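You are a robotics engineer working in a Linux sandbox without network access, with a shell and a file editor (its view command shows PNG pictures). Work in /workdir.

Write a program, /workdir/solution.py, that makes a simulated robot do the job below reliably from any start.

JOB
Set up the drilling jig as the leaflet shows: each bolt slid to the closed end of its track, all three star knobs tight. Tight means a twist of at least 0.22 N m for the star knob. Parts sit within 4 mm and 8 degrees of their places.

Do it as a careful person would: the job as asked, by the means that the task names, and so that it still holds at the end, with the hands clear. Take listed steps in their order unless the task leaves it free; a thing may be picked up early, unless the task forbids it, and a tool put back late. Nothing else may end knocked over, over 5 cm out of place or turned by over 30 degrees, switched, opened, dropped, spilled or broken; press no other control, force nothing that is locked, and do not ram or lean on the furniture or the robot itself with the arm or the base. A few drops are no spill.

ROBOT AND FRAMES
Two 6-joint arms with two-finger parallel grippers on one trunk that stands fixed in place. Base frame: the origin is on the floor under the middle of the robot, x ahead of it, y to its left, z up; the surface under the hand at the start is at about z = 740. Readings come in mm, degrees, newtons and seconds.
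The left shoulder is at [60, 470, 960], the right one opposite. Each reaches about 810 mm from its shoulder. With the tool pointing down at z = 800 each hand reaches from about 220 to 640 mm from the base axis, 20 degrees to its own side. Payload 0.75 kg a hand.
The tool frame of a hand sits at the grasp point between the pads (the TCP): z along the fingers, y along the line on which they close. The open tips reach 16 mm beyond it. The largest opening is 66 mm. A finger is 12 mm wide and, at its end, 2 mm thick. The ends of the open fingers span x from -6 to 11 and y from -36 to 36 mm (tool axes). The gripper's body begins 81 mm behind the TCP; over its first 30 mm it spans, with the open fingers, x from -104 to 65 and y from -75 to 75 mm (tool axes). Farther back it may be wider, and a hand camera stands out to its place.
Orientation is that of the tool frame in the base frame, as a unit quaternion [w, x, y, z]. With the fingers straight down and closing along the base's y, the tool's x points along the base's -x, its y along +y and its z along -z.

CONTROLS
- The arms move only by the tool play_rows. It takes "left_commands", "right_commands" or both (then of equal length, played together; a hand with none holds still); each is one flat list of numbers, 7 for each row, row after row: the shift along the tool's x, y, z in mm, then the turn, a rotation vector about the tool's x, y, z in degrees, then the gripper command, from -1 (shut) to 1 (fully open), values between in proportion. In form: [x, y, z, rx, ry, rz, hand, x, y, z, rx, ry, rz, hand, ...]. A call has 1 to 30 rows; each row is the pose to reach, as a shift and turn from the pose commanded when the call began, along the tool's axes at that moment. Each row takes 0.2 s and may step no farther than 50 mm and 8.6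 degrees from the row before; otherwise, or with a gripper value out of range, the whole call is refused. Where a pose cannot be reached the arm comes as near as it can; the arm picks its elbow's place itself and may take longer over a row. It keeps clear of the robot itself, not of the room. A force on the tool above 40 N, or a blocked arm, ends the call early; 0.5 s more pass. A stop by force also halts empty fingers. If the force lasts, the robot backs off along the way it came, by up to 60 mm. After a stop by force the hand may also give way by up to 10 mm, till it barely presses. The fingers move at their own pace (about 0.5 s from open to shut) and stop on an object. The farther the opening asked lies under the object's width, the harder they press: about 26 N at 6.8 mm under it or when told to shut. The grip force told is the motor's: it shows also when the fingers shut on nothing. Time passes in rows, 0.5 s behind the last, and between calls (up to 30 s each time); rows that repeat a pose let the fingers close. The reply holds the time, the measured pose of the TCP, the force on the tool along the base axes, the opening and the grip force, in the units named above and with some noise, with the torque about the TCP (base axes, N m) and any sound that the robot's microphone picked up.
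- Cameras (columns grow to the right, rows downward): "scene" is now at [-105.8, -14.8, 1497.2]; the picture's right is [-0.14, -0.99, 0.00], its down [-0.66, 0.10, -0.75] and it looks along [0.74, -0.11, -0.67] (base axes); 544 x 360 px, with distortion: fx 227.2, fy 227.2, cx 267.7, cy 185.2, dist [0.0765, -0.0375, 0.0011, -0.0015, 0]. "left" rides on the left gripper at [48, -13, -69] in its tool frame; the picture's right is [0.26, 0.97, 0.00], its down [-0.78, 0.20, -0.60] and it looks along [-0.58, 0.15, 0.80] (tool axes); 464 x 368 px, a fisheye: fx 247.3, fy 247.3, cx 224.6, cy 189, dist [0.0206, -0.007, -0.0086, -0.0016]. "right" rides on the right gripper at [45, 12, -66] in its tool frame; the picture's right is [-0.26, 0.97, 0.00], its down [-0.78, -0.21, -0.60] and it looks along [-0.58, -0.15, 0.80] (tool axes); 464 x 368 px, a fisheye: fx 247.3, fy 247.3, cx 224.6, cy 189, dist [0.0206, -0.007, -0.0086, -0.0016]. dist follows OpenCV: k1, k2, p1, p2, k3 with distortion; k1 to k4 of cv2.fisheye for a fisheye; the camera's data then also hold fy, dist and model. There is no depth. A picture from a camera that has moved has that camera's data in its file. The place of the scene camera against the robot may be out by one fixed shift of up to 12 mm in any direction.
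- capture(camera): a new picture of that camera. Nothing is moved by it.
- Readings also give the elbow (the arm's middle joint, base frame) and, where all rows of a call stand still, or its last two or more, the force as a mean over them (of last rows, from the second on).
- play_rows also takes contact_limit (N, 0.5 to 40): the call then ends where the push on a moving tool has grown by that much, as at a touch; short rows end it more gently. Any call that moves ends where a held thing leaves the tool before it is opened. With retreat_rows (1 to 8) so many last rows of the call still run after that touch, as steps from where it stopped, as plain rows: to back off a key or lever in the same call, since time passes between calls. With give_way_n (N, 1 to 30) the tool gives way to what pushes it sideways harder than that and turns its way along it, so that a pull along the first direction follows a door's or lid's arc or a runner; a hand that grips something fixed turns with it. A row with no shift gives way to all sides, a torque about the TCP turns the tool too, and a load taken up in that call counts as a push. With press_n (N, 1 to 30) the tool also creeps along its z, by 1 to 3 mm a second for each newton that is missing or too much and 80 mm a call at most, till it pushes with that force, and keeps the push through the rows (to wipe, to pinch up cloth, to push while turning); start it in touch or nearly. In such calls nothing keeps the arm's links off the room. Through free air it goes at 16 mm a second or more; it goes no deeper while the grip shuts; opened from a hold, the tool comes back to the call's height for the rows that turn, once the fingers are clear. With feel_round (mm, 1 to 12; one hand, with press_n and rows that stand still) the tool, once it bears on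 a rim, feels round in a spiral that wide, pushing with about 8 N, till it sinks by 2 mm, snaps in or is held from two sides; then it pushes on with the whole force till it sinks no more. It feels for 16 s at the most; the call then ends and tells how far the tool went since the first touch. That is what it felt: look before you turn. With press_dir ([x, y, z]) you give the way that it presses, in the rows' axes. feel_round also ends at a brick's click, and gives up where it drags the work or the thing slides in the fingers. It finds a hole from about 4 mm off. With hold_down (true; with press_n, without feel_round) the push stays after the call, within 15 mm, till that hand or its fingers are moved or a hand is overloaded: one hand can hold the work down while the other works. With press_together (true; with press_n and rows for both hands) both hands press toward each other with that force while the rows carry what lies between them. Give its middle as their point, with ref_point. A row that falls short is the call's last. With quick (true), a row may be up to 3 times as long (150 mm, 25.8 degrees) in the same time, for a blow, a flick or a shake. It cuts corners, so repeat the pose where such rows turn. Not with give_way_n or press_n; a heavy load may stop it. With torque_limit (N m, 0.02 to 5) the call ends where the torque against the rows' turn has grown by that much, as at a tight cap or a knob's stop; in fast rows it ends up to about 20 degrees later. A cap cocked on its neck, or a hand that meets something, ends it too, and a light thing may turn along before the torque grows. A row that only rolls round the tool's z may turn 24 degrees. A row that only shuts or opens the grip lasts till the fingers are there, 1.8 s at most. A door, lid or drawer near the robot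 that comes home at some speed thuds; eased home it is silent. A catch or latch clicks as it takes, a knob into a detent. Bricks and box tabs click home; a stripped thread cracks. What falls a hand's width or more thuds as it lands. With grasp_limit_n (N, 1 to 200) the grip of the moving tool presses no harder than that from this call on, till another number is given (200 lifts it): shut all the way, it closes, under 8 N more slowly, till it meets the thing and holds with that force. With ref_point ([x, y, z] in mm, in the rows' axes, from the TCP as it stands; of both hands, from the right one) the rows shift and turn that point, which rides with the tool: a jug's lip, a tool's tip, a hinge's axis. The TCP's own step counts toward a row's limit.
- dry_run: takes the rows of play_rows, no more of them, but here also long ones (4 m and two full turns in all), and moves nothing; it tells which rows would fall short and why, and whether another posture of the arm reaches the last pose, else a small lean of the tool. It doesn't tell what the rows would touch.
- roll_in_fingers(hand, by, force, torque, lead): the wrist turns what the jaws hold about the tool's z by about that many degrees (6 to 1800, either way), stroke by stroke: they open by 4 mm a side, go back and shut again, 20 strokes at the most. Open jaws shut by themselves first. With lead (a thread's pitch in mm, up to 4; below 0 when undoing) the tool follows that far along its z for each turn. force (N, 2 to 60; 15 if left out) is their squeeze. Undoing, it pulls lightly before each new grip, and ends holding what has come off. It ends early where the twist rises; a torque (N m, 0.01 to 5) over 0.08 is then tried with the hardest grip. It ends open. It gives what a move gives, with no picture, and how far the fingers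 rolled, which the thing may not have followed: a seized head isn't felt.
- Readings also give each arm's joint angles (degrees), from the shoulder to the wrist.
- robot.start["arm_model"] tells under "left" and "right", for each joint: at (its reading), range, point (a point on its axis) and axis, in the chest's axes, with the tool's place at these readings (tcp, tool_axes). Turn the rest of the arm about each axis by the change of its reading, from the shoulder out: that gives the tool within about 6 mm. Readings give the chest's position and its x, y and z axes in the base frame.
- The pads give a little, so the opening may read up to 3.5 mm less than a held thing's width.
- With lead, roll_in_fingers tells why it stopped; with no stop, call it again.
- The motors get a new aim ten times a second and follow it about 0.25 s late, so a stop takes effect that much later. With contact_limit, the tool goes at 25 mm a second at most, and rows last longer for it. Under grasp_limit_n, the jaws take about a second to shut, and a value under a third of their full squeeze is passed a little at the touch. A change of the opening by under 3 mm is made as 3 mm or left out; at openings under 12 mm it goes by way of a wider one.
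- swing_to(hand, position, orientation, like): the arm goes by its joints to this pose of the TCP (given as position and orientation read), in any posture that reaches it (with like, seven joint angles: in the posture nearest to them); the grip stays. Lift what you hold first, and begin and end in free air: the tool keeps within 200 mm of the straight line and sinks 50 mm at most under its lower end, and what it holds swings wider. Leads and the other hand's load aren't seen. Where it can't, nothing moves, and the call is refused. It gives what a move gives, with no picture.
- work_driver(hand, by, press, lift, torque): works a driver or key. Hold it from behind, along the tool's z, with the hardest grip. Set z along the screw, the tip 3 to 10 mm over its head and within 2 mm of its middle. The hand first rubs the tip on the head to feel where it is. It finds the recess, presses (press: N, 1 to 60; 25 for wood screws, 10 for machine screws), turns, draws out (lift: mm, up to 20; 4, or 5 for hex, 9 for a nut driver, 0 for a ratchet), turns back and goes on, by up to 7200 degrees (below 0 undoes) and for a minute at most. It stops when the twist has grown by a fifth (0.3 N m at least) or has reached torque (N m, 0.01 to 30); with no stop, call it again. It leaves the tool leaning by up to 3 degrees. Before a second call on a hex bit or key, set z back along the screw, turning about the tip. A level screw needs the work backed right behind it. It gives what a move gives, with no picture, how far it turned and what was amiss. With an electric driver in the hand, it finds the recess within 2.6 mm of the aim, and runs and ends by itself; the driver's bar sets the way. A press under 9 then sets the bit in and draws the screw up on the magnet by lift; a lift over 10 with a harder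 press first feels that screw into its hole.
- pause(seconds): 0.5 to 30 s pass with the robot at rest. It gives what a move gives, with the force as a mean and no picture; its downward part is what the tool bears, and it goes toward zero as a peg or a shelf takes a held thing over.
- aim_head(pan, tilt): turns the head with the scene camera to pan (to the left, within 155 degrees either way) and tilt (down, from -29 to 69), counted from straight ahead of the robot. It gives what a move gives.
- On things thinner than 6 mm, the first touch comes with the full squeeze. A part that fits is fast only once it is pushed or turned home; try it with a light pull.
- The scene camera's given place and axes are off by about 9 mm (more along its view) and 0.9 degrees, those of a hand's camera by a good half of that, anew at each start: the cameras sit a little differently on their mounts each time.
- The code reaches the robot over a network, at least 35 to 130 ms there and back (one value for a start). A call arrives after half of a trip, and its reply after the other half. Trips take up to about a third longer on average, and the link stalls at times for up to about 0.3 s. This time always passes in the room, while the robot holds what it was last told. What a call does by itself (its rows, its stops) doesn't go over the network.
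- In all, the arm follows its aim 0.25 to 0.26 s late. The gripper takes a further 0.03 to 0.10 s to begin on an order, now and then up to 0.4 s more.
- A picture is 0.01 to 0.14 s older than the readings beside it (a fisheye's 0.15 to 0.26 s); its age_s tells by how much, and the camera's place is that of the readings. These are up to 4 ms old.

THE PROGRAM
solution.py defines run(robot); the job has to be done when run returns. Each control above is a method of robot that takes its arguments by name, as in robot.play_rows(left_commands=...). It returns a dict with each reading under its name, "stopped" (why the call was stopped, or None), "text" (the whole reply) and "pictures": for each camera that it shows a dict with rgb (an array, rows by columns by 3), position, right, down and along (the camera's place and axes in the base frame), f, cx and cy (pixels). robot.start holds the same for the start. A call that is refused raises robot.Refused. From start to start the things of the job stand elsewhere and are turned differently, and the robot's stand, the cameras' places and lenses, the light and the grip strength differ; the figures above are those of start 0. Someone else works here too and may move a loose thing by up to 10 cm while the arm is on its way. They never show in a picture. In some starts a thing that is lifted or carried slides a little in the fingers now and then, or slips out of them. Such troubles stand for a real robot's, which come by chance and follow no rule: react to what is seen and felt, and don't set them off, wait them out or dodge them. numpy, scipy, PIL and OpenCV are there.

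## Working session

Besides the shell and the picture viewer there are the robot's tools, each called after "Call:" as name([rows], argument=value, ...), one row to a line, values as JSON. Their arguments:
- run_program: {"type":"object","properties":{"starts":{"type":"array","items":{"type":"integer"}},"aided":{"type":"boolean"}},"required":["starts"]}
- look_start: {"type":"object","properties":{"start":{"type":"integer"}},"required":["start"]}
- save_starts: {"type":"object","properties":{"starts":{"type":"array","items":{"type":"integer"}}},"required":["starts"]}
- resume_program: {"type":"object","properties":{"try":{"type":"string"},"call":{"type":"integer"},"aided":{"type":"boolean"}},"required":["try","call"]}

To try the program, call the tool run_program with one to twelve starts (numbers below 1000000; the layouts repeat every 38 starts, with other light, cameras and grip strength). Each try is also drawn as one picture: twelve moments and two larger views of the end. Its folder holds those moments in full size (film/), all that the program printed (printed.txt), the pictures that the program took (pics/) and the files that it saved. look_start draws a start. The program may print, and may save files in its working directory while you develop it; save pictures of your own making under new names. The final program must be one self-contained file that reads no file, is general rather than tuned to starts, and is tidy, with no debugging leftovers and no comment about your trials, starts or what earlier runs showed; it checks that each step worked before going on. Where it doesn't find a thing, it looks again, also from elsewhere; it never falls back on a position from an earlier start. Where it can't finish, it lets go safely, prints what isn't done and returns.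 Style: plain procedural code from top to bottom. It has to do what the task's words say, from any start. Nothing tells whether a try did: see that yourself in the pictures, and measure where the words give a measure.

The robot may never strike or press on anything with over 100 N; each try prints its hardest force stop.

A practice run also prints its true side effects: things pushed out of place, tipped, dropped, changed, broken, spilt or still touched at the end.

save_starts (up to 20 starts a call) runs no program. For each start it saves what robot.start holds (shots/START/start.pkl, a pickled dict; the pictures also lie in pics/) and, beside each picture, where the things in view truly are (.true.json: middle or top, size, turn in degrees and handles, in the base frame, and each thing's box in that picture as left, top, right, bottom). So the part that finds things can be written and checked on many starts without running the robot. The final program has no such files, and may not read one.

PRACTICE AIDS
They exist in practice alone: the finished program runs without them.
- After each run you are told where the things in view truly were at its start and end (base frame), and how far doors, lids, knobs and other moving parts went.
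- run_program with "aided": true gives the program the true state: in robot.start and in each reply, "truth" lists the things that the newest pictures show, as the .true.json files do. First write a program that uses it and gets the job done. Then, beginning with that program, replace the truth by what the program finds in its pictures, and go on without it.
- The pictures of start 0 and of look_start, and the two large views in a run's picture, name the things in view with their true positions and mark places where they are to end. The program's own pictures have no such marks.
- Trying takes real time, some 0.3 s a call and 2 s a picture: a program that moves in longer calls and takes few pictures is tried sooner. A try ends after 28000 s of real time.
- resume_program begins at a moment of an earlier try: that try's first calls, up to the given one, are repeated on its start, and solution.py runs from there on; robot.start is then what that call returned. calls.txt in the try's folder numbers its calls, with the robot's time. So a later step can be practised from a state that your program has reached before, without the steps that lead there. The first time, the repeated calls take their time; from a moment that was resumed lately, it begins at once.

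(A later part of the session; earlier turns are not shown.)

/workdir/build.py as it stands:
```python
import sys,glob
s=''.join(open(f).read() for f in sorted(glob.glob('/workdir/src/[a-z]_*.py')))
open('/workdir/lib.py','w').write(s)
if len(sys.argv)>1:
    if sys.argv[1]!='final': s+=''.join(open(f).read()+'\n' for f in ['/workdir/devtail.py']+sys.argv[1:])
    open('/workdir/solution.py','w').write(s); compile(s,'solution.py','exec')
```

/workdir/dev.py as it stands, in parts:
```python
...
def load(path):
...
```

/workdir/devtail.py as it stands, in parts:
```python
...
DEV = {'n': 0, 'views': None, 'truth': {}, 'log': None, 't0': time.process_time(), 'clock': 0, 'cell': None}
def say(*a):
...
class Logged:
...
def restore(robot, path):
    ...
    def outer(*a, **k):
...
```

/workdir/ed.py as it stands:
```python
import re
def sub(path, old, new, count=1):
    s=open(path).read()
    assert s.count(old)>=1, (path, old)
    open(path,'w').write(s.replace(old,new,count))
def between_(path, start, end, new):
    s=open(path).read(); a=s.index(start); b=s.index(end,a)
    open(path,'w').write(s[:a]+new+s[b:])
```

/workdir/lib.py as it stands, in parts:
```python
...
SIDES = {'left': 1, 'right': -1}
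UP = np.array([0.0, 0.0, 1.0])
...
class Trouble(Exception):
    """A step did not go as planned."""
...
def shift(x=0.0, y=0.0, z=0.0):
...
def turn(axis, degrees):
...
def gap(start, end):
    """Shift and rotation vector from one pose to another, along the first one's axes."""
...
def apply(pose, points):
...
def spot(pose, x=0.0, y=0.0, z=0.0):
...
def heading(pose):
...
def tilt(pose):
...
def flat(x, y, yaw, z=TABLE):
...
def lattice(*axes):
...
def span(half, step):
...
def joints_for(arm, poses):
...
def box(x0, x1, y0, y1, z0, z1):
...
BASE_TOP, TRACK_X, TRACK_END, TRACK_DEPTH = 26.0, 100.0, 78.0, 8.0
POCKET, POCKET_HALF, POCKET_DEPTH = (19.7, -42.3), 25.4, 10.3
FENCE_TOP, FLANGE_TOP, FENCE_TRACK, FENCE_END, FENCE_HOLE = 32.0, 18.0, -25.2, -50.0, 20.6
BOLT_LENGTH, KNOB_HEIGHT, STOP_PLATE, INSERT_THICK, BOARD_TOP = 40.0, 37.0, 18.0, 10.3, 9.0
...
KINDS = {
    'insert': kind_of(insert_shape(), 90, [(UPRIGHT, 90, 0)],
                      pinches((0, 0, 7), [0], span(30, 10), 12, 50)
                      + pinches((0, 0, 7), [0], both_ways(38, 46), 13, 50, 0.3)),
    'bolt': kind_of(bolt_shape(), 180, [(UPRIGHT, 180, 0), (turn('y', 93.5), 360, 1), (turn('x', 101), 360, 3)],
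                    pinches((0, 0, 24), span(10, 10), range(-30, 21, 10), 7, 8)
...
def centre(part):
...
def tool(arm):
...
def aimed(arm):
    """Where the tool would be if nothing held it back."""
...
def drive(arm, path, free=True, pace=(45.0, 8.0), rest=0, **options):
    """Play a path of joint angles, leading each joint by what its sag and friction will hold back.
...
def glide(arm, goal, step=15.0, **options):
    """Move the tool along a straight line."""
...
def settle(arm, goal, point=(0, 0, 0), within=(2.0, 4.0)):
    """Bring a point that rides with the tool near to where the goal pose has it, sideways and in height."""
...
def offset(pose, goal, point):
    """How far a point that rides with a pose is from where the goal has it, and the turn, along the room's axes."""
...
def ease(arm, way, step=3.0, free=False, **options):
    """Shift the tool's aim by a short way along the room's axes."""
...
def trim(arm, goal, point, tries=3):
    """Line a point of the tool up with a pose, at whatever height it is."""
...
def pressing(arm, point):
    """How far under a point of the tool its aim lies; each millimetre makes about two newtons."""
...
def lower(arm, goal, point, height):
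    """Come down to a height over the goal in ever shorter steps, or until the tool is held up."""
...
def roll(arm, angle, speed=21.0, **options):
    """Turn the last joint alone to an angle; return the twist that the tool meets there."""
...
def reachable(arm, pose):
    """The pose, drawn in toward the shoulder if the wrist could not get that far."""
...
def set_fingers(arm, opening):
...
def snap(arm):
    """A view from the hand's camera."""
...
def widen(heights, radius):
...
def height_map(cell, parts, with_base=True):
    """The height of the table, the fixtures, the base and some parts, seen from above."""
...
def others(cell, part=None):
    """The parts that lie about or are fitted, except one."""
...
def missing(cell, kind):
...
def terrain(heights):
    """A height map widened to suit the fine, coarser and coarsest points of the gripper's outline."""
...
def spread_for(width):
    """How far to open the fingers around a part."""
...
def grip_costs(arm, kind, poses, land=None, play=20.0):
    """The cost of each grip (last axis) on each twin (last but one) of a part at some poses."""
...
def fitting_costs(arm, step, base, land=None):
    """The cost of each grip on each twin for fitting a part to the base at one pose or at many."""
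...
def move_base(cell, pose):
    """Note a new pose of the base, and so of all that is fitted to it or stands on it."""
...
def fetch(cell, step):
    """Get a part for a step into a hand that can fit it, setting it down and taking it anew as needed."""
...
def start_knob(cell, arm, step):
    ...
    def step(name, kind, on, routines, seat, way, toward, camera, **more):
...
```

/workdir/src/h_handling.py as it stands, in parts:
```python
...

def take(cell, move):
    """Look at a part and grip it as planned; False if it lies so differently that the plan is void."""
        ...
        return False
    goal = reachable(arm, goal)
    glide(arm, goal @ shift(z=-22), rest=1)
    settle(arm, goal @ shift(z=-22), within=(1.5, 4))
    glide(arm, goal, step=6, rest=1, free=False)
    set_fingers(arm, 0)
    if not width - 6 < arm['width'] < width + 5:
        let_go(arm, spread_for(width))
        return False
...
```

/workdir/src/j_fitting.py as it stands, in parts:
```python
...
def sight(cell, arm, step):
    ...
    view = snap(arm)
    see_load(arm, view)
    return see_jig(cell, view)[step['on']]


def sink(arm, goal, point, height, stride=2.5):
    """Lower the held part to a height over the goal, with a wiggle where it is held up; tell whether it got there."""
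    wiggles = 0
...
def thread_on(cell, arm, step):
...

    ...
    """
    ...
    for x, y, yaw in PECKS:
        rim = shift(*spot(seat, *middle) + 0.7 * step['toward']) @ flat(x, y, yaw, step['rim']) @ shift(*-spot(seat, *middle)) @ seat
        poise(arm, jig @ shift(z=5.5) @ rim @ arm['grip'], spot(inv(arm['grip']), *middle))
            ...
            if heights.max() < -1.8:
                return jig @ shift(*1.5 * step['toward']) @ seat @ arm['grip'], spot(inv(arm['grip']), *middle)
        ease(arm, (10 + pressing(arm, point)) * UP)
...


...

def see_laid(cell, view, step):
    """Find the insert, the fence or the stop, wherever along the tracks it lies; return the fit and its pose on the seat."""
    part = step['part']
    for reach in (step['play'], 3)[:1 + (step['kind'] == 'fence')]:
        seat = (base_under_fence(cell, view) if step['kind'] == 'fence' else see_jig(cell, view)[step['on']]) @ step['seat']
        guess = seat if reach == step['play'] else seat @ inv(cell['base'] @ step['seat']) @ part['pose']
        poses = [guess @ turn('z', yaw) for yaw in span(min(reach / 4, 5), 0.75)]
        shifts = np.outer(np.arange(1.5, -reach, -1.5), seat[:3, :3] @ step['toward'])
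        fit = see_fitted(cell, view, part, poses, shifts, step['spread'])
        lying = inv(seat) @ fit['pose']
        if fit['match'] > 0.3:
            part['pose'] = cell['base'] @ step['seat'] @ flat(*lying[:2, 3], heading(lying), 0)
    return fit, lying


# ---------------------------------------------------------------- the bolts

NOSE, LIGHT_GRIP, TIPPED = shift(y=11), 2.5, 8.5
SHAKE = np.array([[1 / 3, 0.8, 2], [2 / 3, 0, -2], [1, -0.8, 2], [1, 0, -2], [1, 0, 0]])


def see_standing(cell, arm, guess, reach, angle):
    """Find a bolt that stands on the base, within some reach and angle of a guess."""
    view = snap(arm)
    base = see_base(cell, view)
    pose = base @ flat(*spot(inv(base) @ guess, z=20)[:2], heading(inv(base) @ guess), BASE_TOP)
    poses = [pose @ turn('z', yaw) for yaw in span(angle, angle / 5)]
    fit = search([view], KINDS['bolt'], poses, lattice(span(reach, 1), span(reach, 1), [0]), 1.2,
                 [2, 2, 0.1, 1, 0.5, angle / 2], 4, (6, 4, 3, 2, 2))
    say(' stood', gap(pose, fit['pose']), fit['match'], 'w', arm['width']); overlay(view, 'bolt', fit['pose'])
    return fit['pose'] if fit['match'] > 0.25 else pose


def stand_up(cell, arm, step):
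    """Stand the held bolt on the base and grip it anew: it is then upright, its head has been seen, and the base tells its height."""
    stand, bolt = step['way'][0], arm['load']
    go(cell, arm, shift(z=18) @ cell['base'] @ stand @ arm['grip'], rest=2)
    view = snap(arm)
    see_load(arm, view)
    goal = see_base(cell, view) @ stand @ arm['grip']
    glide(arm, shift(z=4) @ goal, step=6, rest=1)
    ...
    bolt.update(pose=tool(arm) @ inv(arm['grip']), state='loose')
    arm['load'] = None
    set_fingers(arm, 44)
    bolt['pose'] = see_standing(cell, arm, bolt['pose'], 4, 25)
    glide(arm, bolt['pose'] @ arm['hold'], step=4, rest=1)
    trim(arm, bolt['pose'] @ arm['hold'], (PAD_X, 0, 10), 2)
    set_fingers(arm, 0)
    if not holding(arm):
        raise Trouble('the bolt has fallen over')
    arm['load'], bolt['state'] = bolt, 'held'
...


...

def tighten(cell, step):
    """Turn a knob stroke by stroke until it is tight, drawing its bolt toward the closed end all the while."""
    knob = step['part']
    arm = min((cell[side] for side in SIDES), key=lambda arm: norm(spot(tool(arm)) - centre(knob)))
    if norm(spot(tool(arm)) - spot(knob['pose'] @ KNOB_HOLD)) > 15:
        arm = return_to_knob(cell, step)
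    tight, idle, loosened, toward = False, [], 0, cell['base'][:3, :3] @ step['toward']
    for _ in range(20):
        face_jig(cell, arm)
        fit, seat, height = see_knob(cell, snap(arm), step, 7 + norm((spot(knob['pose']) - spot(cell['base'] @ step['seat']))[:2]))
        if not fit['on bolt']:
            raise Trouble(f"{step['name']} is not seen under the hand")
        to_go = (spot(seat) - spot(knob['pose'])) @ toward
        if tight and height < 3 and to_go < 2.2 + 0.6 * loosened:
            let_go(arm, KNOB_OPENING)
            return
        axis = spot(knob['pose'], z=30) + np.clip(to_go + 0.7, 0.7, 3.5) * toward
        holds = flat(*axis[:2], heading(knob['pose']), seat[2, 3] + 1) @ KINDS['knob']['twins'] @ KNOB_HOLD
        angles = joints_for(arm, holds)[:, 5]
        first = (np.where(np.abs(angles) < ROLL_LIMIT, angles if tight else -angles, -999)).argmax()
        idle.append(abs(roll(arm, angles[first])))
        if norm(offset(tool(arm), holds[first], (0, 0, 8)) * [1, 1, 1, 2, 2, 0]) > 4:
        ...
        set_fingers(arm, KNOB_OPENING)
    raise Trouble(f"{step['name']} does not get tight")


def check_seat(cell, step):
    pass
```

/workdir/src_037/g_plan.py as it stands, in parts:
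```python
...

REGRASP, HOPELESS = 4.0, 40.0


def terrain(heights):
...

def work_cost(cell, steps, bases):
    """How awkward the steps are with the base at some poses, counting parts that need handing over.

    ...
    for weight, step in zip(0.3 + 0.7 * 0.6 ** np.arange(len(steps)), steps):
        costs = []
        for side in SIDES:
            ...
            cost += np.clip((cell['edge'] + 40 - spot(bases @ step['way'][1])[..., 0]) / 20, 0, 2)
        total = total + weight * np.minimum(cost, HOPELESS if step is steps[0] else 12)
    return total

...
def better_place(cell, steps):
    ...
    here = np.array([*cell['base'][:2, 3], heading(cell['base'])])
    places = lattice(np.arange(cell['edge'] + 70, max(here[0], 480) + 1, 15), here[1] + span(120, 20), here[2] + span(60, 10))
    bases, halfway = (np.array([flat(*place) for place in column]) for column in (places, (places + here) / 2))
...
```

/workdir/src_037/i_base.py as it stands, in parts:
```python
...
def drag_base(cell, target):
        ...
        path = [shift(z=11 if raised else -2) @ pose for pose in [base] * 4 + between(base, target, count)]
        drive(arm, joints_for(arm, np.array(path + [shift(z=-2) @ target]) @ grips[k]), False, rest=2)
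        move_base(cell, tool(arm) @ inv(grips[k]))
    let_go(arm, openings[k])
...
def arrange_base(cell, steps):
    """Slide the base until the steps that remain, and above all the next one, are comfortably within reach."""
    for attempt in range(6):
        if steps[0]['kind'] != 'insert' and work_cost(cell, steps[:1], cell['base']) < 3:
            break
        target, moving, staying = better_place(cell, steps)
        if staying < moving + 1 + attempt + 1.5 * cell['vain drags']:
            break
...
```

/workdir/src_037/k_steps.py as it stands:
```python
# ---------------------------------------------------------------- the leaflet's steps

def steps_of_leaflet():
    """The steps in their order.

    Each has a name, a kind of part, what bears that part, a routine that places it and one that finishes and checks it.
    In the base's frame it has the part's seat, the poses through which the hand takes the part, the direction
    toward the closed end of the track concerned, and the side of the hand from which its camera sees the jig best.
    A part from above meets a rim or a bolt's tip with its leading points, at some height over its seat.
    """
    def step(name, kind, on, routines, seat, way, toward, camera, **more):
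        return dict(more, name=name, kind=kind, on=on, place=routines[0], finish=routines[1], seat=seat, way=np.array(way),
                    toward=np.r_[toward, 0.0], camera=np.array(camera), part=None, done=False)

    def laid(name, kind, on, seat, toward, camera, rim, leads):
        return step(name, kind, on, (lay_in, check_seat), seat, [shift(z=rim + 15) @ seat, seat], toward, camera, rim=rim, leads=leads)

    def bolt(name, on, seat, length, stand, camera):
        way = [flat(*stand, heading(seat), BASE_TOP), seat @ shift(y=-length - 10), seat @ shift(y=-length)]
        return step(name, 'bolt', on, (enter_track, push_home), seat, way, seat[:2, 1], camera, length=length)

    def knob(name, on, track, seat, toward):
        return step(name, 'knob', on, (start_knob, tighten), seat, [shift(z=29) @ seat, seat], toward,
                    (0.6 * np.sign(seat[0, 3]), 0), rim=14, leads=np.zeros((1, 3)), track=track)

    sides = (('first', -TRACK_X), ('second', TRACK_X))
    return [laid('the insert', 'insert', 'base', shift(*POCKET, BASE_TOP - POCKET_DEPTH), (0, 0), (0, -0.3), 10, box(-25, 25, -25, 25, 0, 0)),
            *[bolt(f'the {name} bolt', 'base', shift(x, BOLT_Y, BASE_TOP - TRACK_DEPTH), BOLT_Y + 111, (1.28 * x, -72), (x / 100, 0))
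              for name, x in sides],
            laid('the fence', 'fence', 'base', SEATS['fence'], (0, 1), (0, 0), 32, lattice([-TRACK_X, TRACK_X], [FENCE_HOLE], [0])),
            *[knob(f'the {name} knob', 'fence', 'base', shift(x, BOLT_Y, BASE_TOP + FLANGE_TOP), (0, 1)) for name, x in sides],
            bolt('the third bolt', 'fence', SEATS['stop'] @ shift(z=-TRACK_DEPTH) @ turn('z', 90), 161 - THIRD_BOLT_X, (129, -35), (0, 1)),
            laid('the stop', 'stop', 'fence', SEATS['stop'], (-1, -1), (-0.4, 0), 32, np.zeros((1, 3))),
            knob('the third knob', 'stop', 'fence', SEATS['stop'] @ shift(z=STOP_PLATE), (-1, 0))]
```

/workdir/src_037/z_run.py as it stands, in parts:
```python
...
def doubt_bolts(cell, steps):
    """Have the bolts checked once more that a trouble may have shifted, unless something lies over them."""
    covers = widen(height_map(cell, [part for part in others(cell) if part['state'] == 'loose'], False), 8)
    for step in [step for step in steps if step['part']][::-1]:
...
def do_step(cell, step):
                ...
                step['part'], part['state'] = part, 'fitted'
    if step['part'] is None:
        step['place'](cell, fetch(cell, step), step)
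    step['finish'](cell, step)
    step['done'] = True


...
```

```bash
cd /workdir && cat > e1.py <<'EOF'
from ed import *
J='src/j_fitting.py'
s=open(J).read()
s=s.replace("def check_seat(cell, step):\n    pass\n","")
open(J,'w').write(s)

sub(J,'''    see_load(arm, view)
    return see_jig(cell, view)[step['on']]
''','''    see_load(arm, view)
    jig = see_jig(cell, view)
    if step['on'] == 'stop' and jig['stop'] is jig['fence']:
        raise Trouble('the stop is not where it was')
    return jig[step['on']]
''')
sub(J,"0.7 * step['toward']) @ flat","0.7 * step['lean']) @ flat")
sub(J,"shift(*1.5 * step['toward'])","shift(*1.5 * step['lean'])")

between_(J,"def see_laid(","# ---------------------------------------------------------------- the bolts",'''def see_laid(cell, view, step):
    """Find the insert, the fence or the stop, wherever along the tracks it lies; return the fit and its pose on the seat."""
    part = step['part']
    for reach in (step['play'], 3)[:1 + (step['kind'] == 'fence')]:
        seat = (base_under_fence(cell, view) if step['kind'] == 'fence' else see_jig(cell, view)[step['on']]) @ step['seat']
        guess = seat if reach == step['play'] else seat @ inv(cell['base'] @ step['seat']) @ part['pose']
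        poses = [guess @ turn('z', yaw) for yaw in span(min(reach / 4, 6), 0.75)]
        shifts = np.outer(np.arange(1.5, -reach, -1.5), seat[:3, :3] @ step['toward'])
        fit = see_fitted(cell, view, part, poses, shifts, step['spread'])
        lying = inv(seat) @ fit['pose']
        say(' laid', gap(np.eye(4), lying), fit['match'], shortfall(step, lying))
        beside = lying[:3, 3] - (lying[:3, 3] @ step['toward']) * step['toward']
        fit['seated'] = fit['match'] > 0.3 and abs(beside[2]) < 3.5 and norm(beside[:2]) < 6 and tilt(lying) < 5
        if fit['seated']:
            part['pose'] = cell['base'] @ step['seat'] @ flat(*lying[:2, 3], heading(lying), 0)
    return fit, lying


def shortfall(step, lying):
    """How far a laid part keeps a bolt from the closed end of its track."""
    return ((step['leads'] - apply(lying, step['leads'])) @ step['toward']).max()


def inspect(cell, step):
    """See that a part lies flat on its seat, from several places if need be; return its shortfall."""
    eye, fits = None, []
    for _ in range(3):
        view = look_at(cell, centre(step['part']), 190, None, eye)[1]
        (fit, lying), eye = see_laid(cell, view, step), spot(view['eye'])
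        if fit['seated']:
            return shortfall(step, lying)
        fits.append(fit)
    step['done'] = False
    give_up_on(cell, step, max(fits, key=merit), 'does not lie on its seat')


def draw_home(cell, step):
    """Take the weight of the fence or the stop, and carry it along with its bolts to the closed end."""
    part, model, arms = step['part'], KINDS[step['kind']], [cell[side] for side in SIDES]
    land = terrain(height_map(cell, others(cell, part)))
    costs = np.array([grip_costs(arm, step['kind'], part['pose'], land) + fitting_costs(arm, step, cell['base'], land) for arm in arms])
    a, _, k = np.unravel_index(costs.argmin(), costs.shape)
    if not np.isfinite(costs.min()):
        raise Trouble(f"{step['name']} cannot be reached")
    arm, grip, width = arms[a], model['grips'][k], model['widths'][k]
    arm['opening'] = spread_for(width)
    go(cell, arm, reachable(arm, part['pose'] @ grip @ shift(z=-48)), rest=2)
    fit, lying = see_laid(cell, snap(arm), step)
    if fit['seated'] and close_on(arm, fit['pose'] @ grip, width):
        point, start = spot(inv(grip), *step['leads'].mean(0)), tool(arm)
        for _ in range(8):
            if offset(tool(arm), start, point)[2] < 1:
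                ease(arm, 1.3 * UP)
        goal = fit['pose'] @ inv(lying) @ shift(*2.5 * step['toward']) @ inv(fit['pose']) @ start
        say(' draw', offset(tool(arm), goal, point), pressing(arm, point))
        glide(arm, goal @ inv(start) @ aimed(arm), step=2, rest=1, free=False)
        trim(arm, goal, point, 2)
        say(' drawn', offset(tool(arm), goal, point), pressing(arm, point))
        lower(arm, goal, point, 0.3)
        part['pose'] = cell['base'] @ step['seat']
    let_go(arm, spread_for(width))


def check_seat(cell, step):
    """Make sure that a laid part is on its seat, with its bolts at the closed ends."""
    for attempt in range(5):
        if inspect(cell, step) < 1.8 + 0.3 * attempt:
            return
        draw_home(cell, step)
    raise Trouble(f"{step['name']} does not reach the closed end")


''')

# knobs
sub(J,'''    arm['load'] = None
    set_fingers(arm, KNOB_OPENING)

''','''    arm['load'] = None
    set_fingers(arm, KNOB_OPENING)
    face_jig(cell, arm)
    fit, _, height = see_knob(cell, snap(arm), step, 10)
    if fit['on bolt'] and height < 2:
        give_up_on(cell, step, fit, 'has missed its bolt')

''')
between_(J,"def tighten(",'# ----XXXX' if False else "    raise Trouble(f\"{step['name']} does not get tight\")",'''def grip_knob(cell, arm, step, seat, pull, way):
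    """Wind the wrist back against a way of turning and grip the knob, drawing it some way toward the closed end.

    Return the twist that the wrist shows when it turns freely.
    """
    pose = step['part']['pose']
    axis = spot(pose, z=30) + pull * cell['base'][:3, :3] @ step['toward']
    holds = flat(*axis[:2], heading(pose), seat[2, 3] + 1) @ KINDS['knob']['twins'] @ KNOB_HOLD
    angles = joints_for(arm, holds)[:, 5]
    first = np.where(np.abs(angles) < ROLL_LIMIT, -way * angles, -999).argmax()
    idle = abs(roll(arm, angles[first]))
    if norm(offset(tool(arm), holds[first], (0, 0, 8)) * [1, 1, 1, 2, 2, 0]) > 4:
        glide(arm, holds[first], step=6, rest=1)
    trim(arm, holds[first], (0, 0, 8), 2)
    say('  hold', offset(tool(arm), holds[first], (0, 0, 8)), 'pull', pull, 'idle', idle)
    set_fingers(arm, 0)
    if arm['width'] < 30:
        raise Trouble(f"{step['name']} is not between the fingers")
    return idle


def hand_over_knob(cell, step):
    """The open hand that stands over a knob; one is brought there if need be."""
    hold = spot(step['part']['pose'] @ KNOB_HOLD)
    near = [cell[side] for side in SIDES if norm(spot(tool(cell[side])) - hold) < 15]
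    return near[0] if near else return_to_knob(cell, step)


def watch_knob(cell, arm, step):
    """Look at the knob under the hand; return its seat, its height over that, and its distance from the closed end."""
    knob = step['part']
    face_jig(cell, arm)
    fit, seat, height = see_knob(cell, snap(arm), step, 7 + norm((spot(knob['pose']) - spot(cell['base'] @ step['seat']))[:2]))
    if not fit['on bolt']:
        raise Trouble(f"{step['name']} is not seen under the hand")
    return seat, height, (spot(seat) - spot(knob['pose'])) @ cell['base'][:3, :3] @ step['toward']


def undo(cell, step, strokes, angle):
    """Turn a knob back by some strokes."""
    arm = hand_over_knob(cell, step)
    for _ in range(strokes):
        grip_knob(cell, arm, step, watch_knob(cell, arm, step)[0], 0, -1)
        roll(arm, max(arm['q'][5] - angle, -ROLL_LIMIT))
        set_fingers(arm, KNOB_OPENING)
    return arm


def screw_down(cell, step):
    """Turn a knob stroke by stroke until it is tight, drawing its bolt toward the closed end all the while.

    Return the hand, and how far the knob is from that end.
    """
    arm, tight, idle = hand_over_knob(cell, step), False, []
    for _ in range(14):
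        seat, height, to_go = watch_knob(cell, arm, step)
        if tight and height < 3:
            return arm, to_go
        if cell['base'][0, 3] < cell['edge'] + 45:
            raise Trouble('the base has come too near the edge')
        idle.append(grip_knob(cell, arm, step, seat, np.clip(to_go + 0.7, 0.7, 3.5 if step['on'] == 'stop' else 1.5), 1))
        twist = roll(arm, ROLL_LIMIT - 25, 21 if height > 2 else 13, torque_limit=0.18) - np.median(idle)
        say('  stroke', arm['q'][5], twist, arm['width'], 'to go', to_go)
        for k in range(9 * bool(arm['reply']['stopped'])):
            twist = roll(arm, min(arm['aim'][5] + 4, ROLL_LIMIT + 4), rest=2) - np.median(idle)
            say('  twist', arm['q'][5], twist, arm['width'])
            if twist > TWIST + 0.05 or (k > 2 and twist < 0.1):
                break
        tight = twist > TWIST
        set_fingers(arm, KNOB_OPENING)
''')
s=open(J).read()
s=s.rstrip('\n')+'''


def tighten(cell, step):
    """Get a knob tight. Where it has clamped its part short of the closed end, undo it and put that right."""
    for attempt in range(4):
        arm, to_go = screw_down(cell, step)
        say(' tight', to_go)
        if step['on'] == 'stop' and to_go > 2.2 + 0.5 * attempt and attempt < 3:
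            undo(cell, step, 1, 150)
            continue
        let_go(arm, KNOB_OPENING)
        if step['clamps'] is None or inspect(cell, step['clamps']) < 2.4 + 0.4 * attempt:
            return
        if step['on'] == 'fence':
            let_go(undo(cell, step, 4, 270), KNOB_OPENING)
            check_seat(cell, step['clamps'])
    raise Trouble(f"{step['name']} does not hold at the closed end")


'''
open(J,'w').write(s)

H='src/h_handling.py'
sub(H,'''    goal = reachable(arm, goal)
    glide(arm, goal @ shift(z=-22), rest=1)
    settle(arm, goal @ shift(z=-22), within=(1.5, 4))
    glide(arm, goal, step=6, rest=1, free=False)
    set_fingers(arm, 0)
    if not width - 6 < arm['width'] < width + 5:
''','''    if not close_on(arm, reachable(arm, goal), width):
''')
sub(H,'''def take(cell, move):''','''def close_on(arm, goal, width):
    """Go to a pose along the fingers and shut them; tell whether they hold something that wide."""
    glide(arm, goal @ shift(z=-22), rest=1)
    settle(arm, goal @ shift(z=-22), within=(1.5, 4))
    glide(arm, goal, step=6, rest=1, free=False)
    set_fingers(arm, 0)
    return width - 6 < arm['width'] < width + 5


def take(cell, move):''')
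EOF
python e1.py && grep -n "height\b" runs/037_start1[689]/notes.txt | head -1; for r in runs/037_start*; do awk '/pressing/{f=1} f&&/ knob \[/{printf "%s ", $0; f=0}' $r/notes.txt | sed 's/\[[0-9]* *[0-9.]*\] *knob//g' | cut -c1-250; echo; done
```

```text
[328 523s]  knob [-0.9 -1.2  5.5  0.4  0.2 -2.2] 0.76 [0.6 0. ] [446 729s]  knob [-0.6 -0.1  5.7 -1.4 -0.3 23. ] 0.61 [-0.4  1.6] [708 1138s]  knob [ 0.9 -0.2  5.9  0.7  0.4 49.8] 0.64 [ 1.  -0.5] 

[460 814s]  knob [ 0.5 -0.3  4.9 -0.1  0.2 39.4] 0.73 [ 0.5 -0.8] [583 1018s]  knob [ 0.8 -1.4  4.3 -0.5  0.2 -2.2] 0.76 [ 0.3 -1.2] 

[350 563s]  knob [ 0.1 -0.5  4.9  0.3  0.4 55.4] 0.8 [0.2 0.1] [456 732s]  knob [-0.4 -1.4  5.3  0.4 -0.5 73.8] 0.82 [-0.8 -0.7] [659 1069s]  knob [ 1.   0.6  4.9  0.1  0.5 -2.3] 0.62 [ 0.2 -0.1] 

[349 570s]  knob [  0.1  -1.2   5.4   0.4   0.4 -13.3] 0.69 [ 0.2 -0.7] [440 715s]  knob [-0.1 -1.2  5.1 -0.3  0.4 64.5] 0.78 [-0.3 -1. ] [731 1129s]  knob [ 0.4  0.2  5.1  0.3  0.5 50.1] 0.62 [ 0.5 -0.4] 

[376 582s]  knob [ 1.4 -0.5  4.7 -0.1  0.7 59.1] 0.78 [ 1.  -0.9] [499 780s]  knob [-0.6 -1.3  4.7  0.2 -0.4 24.6] 0.7 [-0.5 -1.6] [743 1173s]  knob [ 1.1  0.7  5.1  0.1  0.6 16.3] 0.71 [0.6 0.2] 

[352 581s]  knob [ 1.3 -1.2  4.6 -0.1  0.7 57.9] 0.74 [1.  0.5] [445 725s]  knob [-1.2 -2.4  4.3  0.1 -0.2 19.1] 0.75 [-0.7 -2.9] [655 1052s]  knob [ 1.2  0.9  4.8  0.3  0.7 62.4] 0.62 [ 1.4 -0. ] 

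[326 529s]  knob [-0.2 -0.9  5.7  0.6  0.4 39.6] 0.62 [-0.3  0.7] [432 728s]  knob [-0.4 -0.6  5.9 -0.1 -0.8 68.2] 0.71 [-0.4  0. ] [663 1118s]  knob [ 1.3  0.5  5.9 -0.1  1.  39.4] 0.55 [ 1.6 -0.6] 

[405 697s]  knob [-0.5 -0.8  5.2  0.5  0.6 15.8] 0.71 [-0.1 -0.6] [519 891s]  knob [ 0.1 -2.2  3.9 -0.7 -0.5 44.9] 0.68 [-0.9 -1.5] [887 1445s]  knob [ 0.9  0.5  6.   0.2  0.5 31.8] 0.53 [4.6 0.3] 

[403 595s]  knob [-0.9 -0.6  6.4  0.8  0.2 23.5] 0.71 [-0.2  0.2] [548 855s]  knob [-0.8 -0.4  5.1 -0.9 -0.2 36.7] 0.67 [-1.   1.3] [838 1339s]  knob [ 0.9  0.4  5.7  0.5  1.  10.8] 0.63 [ 0.7 -0.6] 

[455 790s]  knob [-0.1 -1.7  4.7  0.7  0.2 25.1] 0.76 [ 0.4 -1.1] [549 958s]  knob [ 1.4 -1.4  5.2 -0.5  0.6 37.7] 0.7 [ 0.8 -0. ] [833 1390s]  knob [ 0.   0.3  5.6  0.2  0.8 31.6] 0.6 [ 3.3 -0.2] 

[313 465s]  knob [-0.6  0.   7.2  0.6  0.6 49.4] 0.68 [-0.9  0.4] [422 655s]  knob [-0.3 -0.8  5.3 -0.6  0.1 66.3] 0.66 [-0.6  0.9] [713 1132s]  knob [-0.4 -3.2  0.6  0.5  0.2 21.6] 0.63 [-0.4 -3.2] 

[338 506s]  knob [ 0.4 -0.8  5.2  0.2  0.1 33.4] 0.65 [0.5 1. ] [476 753s]  knob [-0.3 -1.2  5.2 -0.2 -0.5 53.9] 0.76 [-0.1  0.3] [704 1143s]  knob [ 0.4 -0.2  5.9  0.7  1.  22.8] 0.64 [ 0.1 -0.3] 
```

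```bash
cd /workdir && cat > e2.py <<'EOF'
from ed import *
J='src/j_fitting.py'
s=open(J).read(); a=s.index('def tighten(')
s=s[:a]+'''def tighten(cell, step):
    """Get a knob tight. Where it has clamped its part short of the closed end, undo it and put that right."""
    for attempt in range(4):
        arm, to_go = screw_down(cell, step)
        say(' tight', to_go)
        if step['on'] == 'stop' and to_go > 2.2 + 0.8 * attempt:
            undo(cell, step, 1, 150)
            continue
        let_go(arm, KNOB_OPENING)
        if step['on'] == 'stop' or step['clamps'] is None or inspect(cell, step['clamps']) < 2.4 + 0.6 * attempt:
            return
        let_go(undo(cell, step, 4, 270), KNOB_OPENING)
        check_seat(cell, step['clamps'])
    raise Trouble(f"{step['name']} does not hold at the closed end")


'''
open(J,'w').write(s)
open('src/k_steps.py','w').write('''# ---------------------------------------------------------------- the leaflet's steps

def new_step(name, kind, on, routines, seat, way, toward, camera, **more):
    """A step has a name, a kind of part, what bears that part, a routine that places it and one that finishes and checks it.

    In the base's frame it has the part's seat, the poses through which the hand takes the part, the direction
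    toward the closed end of the track concerned, and the side of the hand from which its camera sees the jig best.
    """
    return dict(more, name=name, kind=kind, on=on, place=routines[0], finish=routines[1], seat=seat, way=np.array(way),
                toward=np.r_[toward, 0.0], camera=np.array(camera), part=None, done=False)


def laying_step(kind, on, seat, toward, camera, rim, leads, lean, play, spread):
    """The part meets a rim or the bolts' tips with its leading points, at some height over its seat.

    It is let down with a lean to one side, can then slide by some play, and lies true within some spread.
    """
    return new_step('the ' + kind, kind, on, (lay_in, check_seat), seat, [shift(z=rim + 15) @ seat, seat], toward, camera,
                    rim=rim, leads=leads, lean=np.r_[lean, 0.0], play=play, spread=spread)


def bolt_step(name, on, seat, length, stand, camera):
    way = [flat(*stand, heading(seat), BASE_TOP), seat @ shift(y=-length - 10), seat @ shift(y=-length)]
    return new_step(name, 'bolt', on, (enter_track, push_home), seat, way, seat[:2, 1], camera, length=length)


def knob_step(name, on, track, seat, toward, clamps):
    """The knob stands on one thing, its bolt is in the track of another, and it may be the first to clamp a laid part."""
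    return new_step(name, 'knob', on, (start_knob, tighten), seat, [shift(z=29) @ seat, seat], toward, (0.6 * np.sign(seat[0, 3]), 0),
                    rim=14, leads=np.zeros((1, 3)), lean=np.r_[toward, 0.0], track=track, clamps=clamps)


def steps_of_leaflet():
    """The steps in their order. The first knob is the one whose twist swings the fence against the other track's end."""
    insert = laying_step('insert', 'base', shift(*POCKET, BASE_TOP - POCKET_DEPTH), (0, 0), (0, -0.3),
                         10, box(-25, 25, -25, 25, 0, 0), (0, 0), 1, [3] * 6)
    fence = laying_step('fence', 'base', SEATS['fence'], (0, 1), (0, 0),
                        32, lattice([-TRACK_X, TRACK_X], [FENCE_HOLE], [0]), (0, 1), 30, [0.8, 4, 0.4, 0.2, 0.2, 2])
    stop = laying_step('stop', 'fence', SEATS['stop'], (-1, 0), (-0.4, 0),
                       32, np.zeros((1, 3)), (-1, -1), 80, [4, 1.5, 1.5, 1.5, 1.5, 4])
    return [insert,
            bolt_step('the first bolt', 'base', shift(-TRACK_X, BOLT_Y, BASE_TOP - TRACK_DEPTH), BOLT_Y + 111, (-128, -72), (-1, 0)),
            bolt_step('the second bolt', 'base', shift(TRACK_X, BOLT_Y, BASE_TOP - TRACK_DEPTH), BOLT_Y + 111, (128, -72), (1, 0)),
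            fence,
            knob_step('the first knob', 'fence', 'base', shift(TRACK_X, BOLT_Y, BASE_TOP + FLANGE_TOP), (0, 1), fence),
            knob_step('the second knob', 'fence', 'base', shift(-TRACK_X, BOLT_Y, BASE_TOP + FLANGE_TOP), (0, 1), None),
            bolt_step('the third bolt', 'fence', SEATS['stop'] @ shift(z=-TRACK_DEPTH) @ turn('z', 90), 161 - THIRD_BOLT_X, (129, -35), (0, 1)),
            stop,
            knob_step('the third knob', 'stop', 'fence', SEATS['stop'] @ shift(z=STOP_PLATE), (-1, 0), stop)]


''')
Z='src/z_run.py'
sub(Z,'''    if step['part'] is None:
        step['place'](cell, fetch(cell, step), step)
''','''    if step['part'] is None:
        if step.get('clamps'):
            check_seat(cell, step['clamps'])
        step['place'](cell, fetch(cell, step), step)
''')
sub(Z,'''    covers = widen(''','''    if any(missing(cell, kind) for kind in ('fence', 'stop')):
        return
    covers = widen(''')

G='src/g_plan.py'
between_(G,'def work_cost(','        costs = []','''def at_one_go(steps):
    """The next step and the knobs that follow it: the base should stay put while the fence or the stop lies loose."""
    return steps[:1 + [step['kind'] == 'knob' for step in steps[1:] + steps[:1]][:-1].count(True) * 0 + 0]


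def work_cost(cell, steps, bases):
    """How awkward the steps are with the base at some poses, counting parts that need handing over.

    The next steps count most, as the base can be moved again later. It must not come near to tipping over the table's edge.
    """
    total = np.maximum(cell['edge'] + 72 - bases[..., 0, 3], 0) / 3
    total += np.maximum(cell['edge'] - apply(bases, FEET_UNDER_FENCE)[..., 0].min(-1), 0) / 15
    for k, step in enumerate(steps):
''')
sub(G,'''    return steps[:1 + [step['kind'] == 'knob' for step in steps[1:] + steps[:1]][:-1].count(True) * 0 + 0]
''','''    count = 1
    while count < len(steps) and steps[count]['kind'] == 'knob':
        count += 1
    return steps[:count]
''')
sub(G,"        total = total + weight * np.minimum(cost, HOPELESS if step is steps[0] else 12)\n",
"        total += np.minimum(cost, HOPELESS) if k < len(at_one_go(steps)) else (0.3 + 0.7 * 0.6 ** k) * np.minimum(cost, 12)\n")
sub(G,"REGRASP, HOPELESS = 4.0, 40.0\n","REGRASP, HOPELESS = 4.0, 40.0\nFEET_UNDER_FENCE = lattice([-135, 135], [85], [0])\n")
sub(G,"np.arange(cell['edge'] + 70, max(here[0], 480) + 1, 15), here[1] + span(120, 20), here[2] + span(60, 10))","np.arange(cell['edge'] + 72, max(here[0], 480) + 1, 15), here[1] + span(120, 20), here[2] + span(60, 10))")
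I='src/i_base.py'
sub(I,"work_cost(cell, steps[:1], cell['base']) < 3:","work_cost(cell, at_one_go(steps), cell['base']) < 1.5 + 1.5 * len(at_one_go(steps)):")
sub(I,'''        drive(arm, joints_for(arm, np.array(path + [shift(z=-2) @ target]) @ grips[k]), False, rest=2)
''','''        drive(arm, joints_for(arm, np.array(path) @ grips[k]), False, rest=2)
        lag = offset(tool(arm), path[-1] @ grips[k], (0, 0, 14))
        say(' lag', lag)
        ease(arm, np.r_[np.clip(-lag[:2], -20, 20), -13 * raised], 7, rest=2)
''')
EOF
python e2.py && python build.py x8.py && grep -n "drag\|spy" devtail.py | head -20; (python t25.py 0 > tmp/p0.txt 2>&1 & python t25.py 1 > tmp/p1.txt 2>&1; wait); cat tmp/p0.txt tmp/p1.txt
```

```text
36:    cell['robot'] = robot; cell.setdefault('vain drags',0)
50:def spy(name, after=None, before=None):
62:def _refine_spy(r, m, *a, **k): DEV['fit'] = r
63:spy('refine', _refine_spy)
66:spy('see_loose', _l, lambda cell, view, part: part['pose'])
68:spy('see_load', _h, lambda arm, view: arm['grip'])
72:spy('take', lambda r, m, cell, move: say(' took', r, 'w', move['arm']['width']), _t0)
73:spy('drag_base', lambda r, m, cell, t: say(' dragged to', spot(cell['base']), heading(cell['base'])), lambda cell, t: say('drag', spot(cell['base']), heading(cell['base']), '->', spot(t), heading(t)))
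74:spy('better_place', lambda r, m, *a: say('place cost', r[1], 'staying', r[2]))
75:spy('gather', lambda r, m, cell, views: say('parts', ' '.join('%s %.2f' % (p['kind'][:2], p['match']) for p in cell['parts'])))
38 edge 291.0 [534.1 -28.2] 88
     >[393 -8 87] in:r 20/66 bo:lr 0/56 bo:l 10/49 fe:r 0/60 kn:l 0/89 kn:lr 0/96 bo:l 10/84 st:r 18/52 kn:lr 0/70 6s
50 edge 300.0 [479.8 -72.7] -28
     >[417 -72 -67] in:r 0/86 bo:l 0/68 bo:lr 0/104 fe:r 0/57 kn:lr 0/51 kn:l 0/48 bo:lrr 0/78 st:r 18/77 kn:llr 0/44 9s
58 edge 294.0 [527.9  38.5] 4
     >[411 138 4] in:rl 0/71 bo:l 0/71 >[396 158 -5] bo:l 10/46 >[381 38 34] fe:r 10/43 >[456 78 44] kn:l 0/77 kn:lll 0/79 bo:l 10/48 st:rl 0/54 kn:lll 0/62 18s
61 edge 339.0 [516.6 -37.9] -175
     >[411 -57 -145] in:r 0/67 bo:l 0/48 >[456 -77 174] bo:l 0/65 fe:r 0/60 >[471 -17 114] kn:l 0/68 kn:lr 0/72 bo:ll 0/70 st:rl 50/72 >[456 -37 104] kn:lrr 0/56 12s
64 edge 300.0 [468.9 -48.9] -93
     >[417 -68 -73] in:r 0/84 bo:l 0/73 bo:lr 0/105 fe:r 0/55 kn:lr 0/56 kn:l 0/42 bo:lr 0/82 st:r 45/95 >[402 -28 -53] kn:lll 0/47 8s
70 edge 288.0 [476.2  81.4] 58
     >[360 61 87] in:rl 0/75 bo:lr 10/49 bo:l 0/72 fe:r 10/44 kn:l 0/110 kn:l 0/56 bo:l 0/99 st:rl 50/107 kn:l 0/66 10s
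41 edge 252.0 [421.   74.3] 84
     >[369 74 83] in:rl 0/74 bo:lr 10/48 bo:l 0/67 fe:r 20/55 kn:l 0/111 kn:l 0/62 bo:ll 0/97 st:rl 9/56 kn:l 0/69 7s
52 edge 297.0 [470.   8.] 89
     >[384 -31 88] in:r 10/57 bo:lr 0/58 bo:l 10/49 fe:r 0/65 kn:l 0/87 kn:lr 0/99 bo:ll 0/76 st:r 18/56 kn:lr 0/74 7s
60 edge 243.0 [456.1  58.6] -168
     >[420 78 -117] in:rl 0/82 bo:l 0/101 bo:l 0/71 fe:r 30/55 kn:lr 0/48 kn:l 0/46 bo:l 20/56 st:rl 18/89 kn:lll 0/60 9s
62 edge 300.0 [502.7  24.2] -109
     >[417 44 -109] in:r 20/69 bo:l 0/100 bo:l 0/47 fe:r 20/52 kn:lrr 0/54 kn:l 0/44 bo:lllr 0/82 st:rl 9/72 kn:lll 0/52 8s
69 edge 291.0 [488.8  37.8] -92
     >[423 17 -92] in:r 0/54 bo:l 0/100 bo:l 20/49 fe:r 20/52 kn:lr 0/46 kn:l 0/53 bo:lrr 0/81 st:rrr 40/64 kn:lll 0/47 7s
73 edge 357.0 [571.9  80.6] 3
     >[459 40 -56] >[429 0 -86] in:r 0/60 bo:l 0/97 bo:lr 0/95 fe:r 20/52 kn:lrr 0/42 kn:lll 0/53 bo:l 30/12 st:r 45/62 kn:lll 0/41 10s
```

```bash
cd /workdir && cat > t51.py <<'EOF'
from off import *
import lib
for r,B in (('58',(381,38,34)),('58',(456,78,44)),('58',(396,158,-5)),('61',(456,-77,174)),('61',(471,-17,114)),('73',(429,0,-86))):
    cell=pickle.load(open('tmp/cell%s.pkl'%r,'rb')); steps=steps_of_leaflet(); move_base(cell,flat(*B))
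    print(r,B,'edge',cell['edge'],'base %.1f'%work_cost(cell,[],cell['base']),['%s %.1f'%(s['kind'][:2],work_cost(cell,[s],cell['base'])-work_cost(cell,[],cell['base'])) for s in steps])
    f=[p for p in cell['parts'] if p['kind']=='fence'][0]; print('   fence',spot(f['pose']),heading(f['pose']),[grip_costs(cell[s],'fence',f['pose']).min() for s in SIDES])
EOF
python t51.py
```

```text
58 (381, 38, 34) edge 294.0 base 4.8 ['in 0.8', 'bo 2.0', 'bo 40.0', 'fe 2.4', 'kn 0.0', 'kn 1.0', 'bo 0.8', 'st 0.1', 'kn 0.0']
   fence [ 495.4 -177.6  749.4] 179.77535530864705 [np.float64(inf), np.float64(0.0004393993426434064)]
58 (456, 78, 44) edge 294.0 base 0.0 ['in 2.2', 'bo 1.7', 'bo 40.0', 'fe 40.0', 'kn 0.0', 'kn 0.0', 'bo 1.3', 'st 1.2', 'kn 0.0']
   fence [ 495.4 -177.6  749.4] 179.77535530864705 [np.float64(inf), np.float64(0.0004393993426434064)]
58 (396, 158, -5) edge 294.0 base 1.7 ['in 1.5', 'bo 2.6', 'bo 2.0', 'fe 40.0', 'kn 0.3', 'kn 0.0', 'bo 1.3', 'st 1.5', 'kn 0.0']
   fence [ 495.4 -177.6  749.4] 179.77535530864705 [np.float64(inf), np.float64(0.0004393993426434064)]
61 (456, -77, 174) edge 339.0 base 1.7 ['in 0.2', 'bo 40.0', 'bo 0.9', 'fe 0.0', 'kn 1.5', 'kn 4.6', 'bo 3.2', 'st 0.1', 'kn 2.7']
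   fence [ 542.6 -272.3  749.4] 179.58132081716957 [np.float64(inf), np.float64(0.0003034327205399475)]
61 (471, -17, 114) edge 339.0 base 0.0 ['in 1.3', 'bo 40.0', 'bo 0.8', 'fe 1.8', 'kn 0.0', 'kn 1.5', 'bo 1.4', 'st 0.6', 'kn 4.9']
   fence [ 542.6 -272.3  749.4] 179.58132081716957 [np.float64(inf), np.float64(0.0003034327205399475)]
73 (429, 0, -86) edge 357.0 base 0.0 ['in 0.0', 'bo 2.0', 'bo 3.6', 'fe 0.7', 'kn 3.7', 'kn 0.0', 'bo 2.3', 'st 1.2', 'kn 2.1']
   fence [ 546.7 -218.1  749.1] 179.96335081172842 [np.float64(inf), np.float64(0.00012941604458021884)]
```

```bash
cd /workdir && python - <<'EOF'
from ed import *
I='src/i_base.py'
sub(I,'''    for attempt in range(6):
        if steps[0]''','''    loose_part_on = bool(steps[0].get('clamps')) and steps[0]['part'] is None
    for attempt in range(6):
        if steps[0]''')
sub(I,"+ 1.5 * cell['vain drags']:","+ 1.5 * cell['vain drags'] + 5 * loose_part_on:")
EOF
ls runs/037_start17/ck_* runs/037_start26/ck_* | tr '\n' ' '; grep -n "STEP\|true" runs/037_start17/notes.txt | cut -c1-220 | head -14;  grep -n "STEP\|true" runs/037_start26/notes.txt | cut -c1-260 | tail -5; sed -n 1,60p devtail.py
```

```text
runs/037_start17/ck_1046.pkl runs/037_start17/ck_109.pkl runs/037_start17/ck_1114.pkl runs/037_start17/ck_1177.pkl runs/037_start17/ck_1241.pkl runs/037_start17/ck_1303.pkl runs/037_start17/ck_135.pkl runs/037_start17/ck_1364.pkl runs/037_start17/ck_1367.pkl runs/037_start17/ck_141.pkl runs/037_start17/ck_1418.pkl runs/037_start17/ck_1486.pkl runs/037_start17/ck_1550.pkl runs/037_start17/ck_1613.pkl runs/037_start17/ck_203.pkl runs/037_start17/ck_211.pkl runs/037_start17/ck_265.pkl runs/037_start17/ck_274.pkl runs/037_start17/ck_384.pkl runs/037_start17/ck_420.pkl runs/037_start17/ck_440.pkl runs/037_start17/ck_553.pkl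 runs/037_start17/ck_562.pkl runs/037_start17/ck_645.pkl runs/037_start17/ck_65.pkl runs/037_start17/ck_653.pkl runs/037_start17/ck_707.pkl runs/037_start17/ck_732.pkl runs/037_start17/ck_735.pkl runs/037_start17/ck_743.pkl runs/037_start17/ck_88.pkl runs/037_start17/ck_917.pkl runs/037_start17/ck_984.pkl runs/037_start26/ck_1001.pkl runs/037_start26/ck_101.pkl runs/037_start26/ck_1051.pkl runs/037_start26/ck_108.pkl runs/037_start26/ck_1101.pkl runs/037_start26/ck_1151.pkl runs/037_start26/ck_1201.pkl runs/037_start26/ck_1251.pkl runs/037_start26/ck_1301.pkl runs/037_start26/ck_1351.pkl runs/037_start26/ck_171.pkl runs/037_start26/ck_191.pkl runs/037_start26/ck_247.pkl runs/037_start26/ck_253.pkl runs/037_start26/ck_285.pkl runs/037_start26/ck_293.pkl runs/037_start26/ck_375.pkl runs/037_start26/ck_397.pkl runs/037_start26/ck_486.pkl runs/037_start26/ck_507.pkl runs/037_start26/ck_569.pkl runs/037_start26/ck_577.pkl runs/037_start26/ck_65.pkl runs/037_start26/ck_658.pkl runs/037_start26/ck_692.pkl runs/037_start26/ck_72.pkl runs/037_start26/ck_752.pkl runs/037_start26/ck_764.pkl runs/037_start26/ck_776.pkl runs/037_start26/ck_797.pkl runs/037_start26/ck_851.pkl runs/037_start26/ck_901.pkl runs/037_start26/ck_951.pkl 11:[65 141s] STEP the insert
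21:[88 192s] STEP the insert
49:[135 271s]    true insert [ 21 -42  20] 90 0;
51:[135 271s] STEP the first bolt
76:[203 362s]    true insert [ 20 -43  20] 90 0; bolt [-99  67  38] -180 0;
78:[203 362s] STEP the second bolt
103:[265 438s]    true insert [ 20 -43  20] 91 0; bolt [-100   67   38] -179 0; bolt [99 68 38] -179 0;
105:[265 438s] STEP the fence
132:[303 498s]    true insert [ 20 -43  20] 91 0; fence [ 0 48 42] 0 0; bolt [-100   67   38] -180 0; bolt [99 68 38] -179 0;
164:[384 669s] STEP the first knob
181:[420 739s] STEP the first knob
269:[553 974s]    true insert [ 21 -42  21] 90 1; fence [ 1 42 41] 4 1; bolt [-99  57  39] 174 1; bolt [100  69  36] -180 1; knob [-99  57  63] 65 1;
271:[553 974s] STEP the second knob
334:[645 1134s]    true insert [ 21 -42  21] 90 1; fence [ 1 42 41] 4 1; bolt [-100   55   39] 174 1; bolt [100  69  37] 175 1; knob [-100   56   63] 65 1; knob [100  69  60] 22 1;
551:[1151 1989s] STEP the third knob
561:[1201 2083s] STEP the third knob
571:[1251 2175s] STEP the third knob
581:[1301 2269s] STEP the third knob
591:[1351 2364s] STEP the third knob


# ================= development hooks
import pickle, os, sys, time, json, traceback
np.set_printoptions(precision=1, suppress=True, linewidth=200)
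DEV = {'n': 0, 'views': None, 'truth': {}, 'log': None, 't0': time.process_time(), 'clock': 0, 'cell': None}
def say(*a):
    with open('notes.txt', 'a') as f: f.write(' '.join(['[%d %.0fs]' % (DEV['n'], DEV['clock'])] + [str(round(float(x), 2) if isinstance(x, (float, np.floating)) else x) for x in a]) + '\n')
class Logged:
    def __init__(s, robot):
        s.r = robot; s.start = robot.start; s.Refused = robot.Refused
        DEV['log'] = open('log.pkl', 'wb'); DEV['views'] = open('views.pkl', 'wb'); DEV['last'] = robot.start
        DEV['truth'] = robot.start.get('truth')
    def __getattr__(s, name):
        def call(**k):
            DEV['n'] += 1
            r = getattr(s.r, name)(**k)
            if r.get('truth') is not None and name == 'capture': DEV['truth'] = r['truth']
            DEV['clock'] = r.get('clock', DEV['clock'])
            pickle.dump((DEV['n'], name, k, {a: b for a, b in r.items() if a != 'pictures'}), DEV['log']); DEV['log'].flush()
            if r.get('stopped') or r.get('heard'): say('  <%s>' % name, (r.get('stopped') or '').split(';')[0], r.get('heard') or '')
            return r
        return call
def keep_view(view, **more):
    v = {k: x for k, x in view.items() if k not in ('slopes', 'tone', 'free', 'legible')}
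    view['n'] = DEV['n']; v.update(more, n=DEV['n'], truth=DEV['truth'], tag=DEV.get('tag'))
    pickle.dump(v, DEV['views']); DEV['views'].flush()
    return view
_snap, _look_over = snap, look_over
def snap(arm): return keep_view(_snap(arm), side=arm['side'], mount=arm['mount'], width=arm['width'], errors=arm['errors'])
def look_over(cell): return keep_view(_look_over(cell), side='scene')
def strip(cell):
    robot = cell.pop('robot'); keep = {s: (cell[s].pop('robot'), cell[s].pop('reply')) for s in SIDES}
    steps = cell['steps']; cell['steps'] = [(t['part'], t['done']) for t in steps]
    data = pickle.dumps((DEV['n'], cell)); cell['steps'] = steps
    cell['robot'] = robot; cell.setdefault('vain drags',0)
    for s in SIDES: cell[s]['robot'], cell[s]['reply'] = keep[s]
    return data
def checkpoint(cell, name):
    open('ck_%s.pkl' % name, 'wb').write(strip(cell)); say('checkpoint', name, 'cpu %.0f' % (time.process_time() - DEV['t0']))
def restore(robot, path):
    DEV['n'], cell = pickle.load(open('/workdir/runs/' + path, 'rb')); cell['robot'] = robot
    for side in SIDES: cell[side].update(robot=robot, reply=robot.start); cell[side].setdefault('adrift',False)
    steps = steps_of_leaflet()
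    for t, (part, done) in zip(steps, cell['steps']): t.update(part=part, done=done)
    cell['steps'] = steps
    return cell
def overlay(view, kind, pose):
    with open('fits.pkl', 'ab') as f: pickle.dump((view['n'], kind, pose), f)
def spy(name, after=None, before=None):
    inner = globals()[name]
    def outer(*a, **k):
        memo = before(*a, **k) if before else None
        r = inner(*a, **k)
        if after: after(r, memo, *a, **k)
        return r
    globals()[name] = outer
def true_of(name, near):
    c = [t for t in DEV['truth'] or [] if t['name'] == name]
    return min(c, key=lambda t: norm(np.array(t['centre']) - near)) if c else None
```

```bash
cd /workdir && cat > x9.py <<'EOF'
def run(robot):
    t=robot.start['clock']; L=Logged(robot)
    if abs(t-669)<5:
        cell=restore(L,'037_start17/ck_384.pkl'); DEV['clock']=t
        check_seat(cell,cell['steps'][3]); rel_truth(cell); say('END')
    elif abs(t-739)<5:
        cell=restore(L,'037_start17/ck_420.pkl'); s=cell['steps']; s[4],s[5]=s[5],s[4]; s[4]['clamps']=s[3]
        inspect(cell,s[3]); start_knob(cell,fetch(cell,s[4]),s[4]); rel_truth(cell); tighten(cell,s[4]); rel_truth(cell); say('END')
    else:
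        cell=restore(L,'037_start26/ck_692.pkl'); s=cell['steps']
        try: start_knob(cell,[cell[k] for k in SIDES if cell[k]['load']][0],s[8])
        except Trouble as e: say('TROUBLE',e)
        work(cell,s)
EOF
python build.py x8.py x9.py
```

```text
(no output)
```

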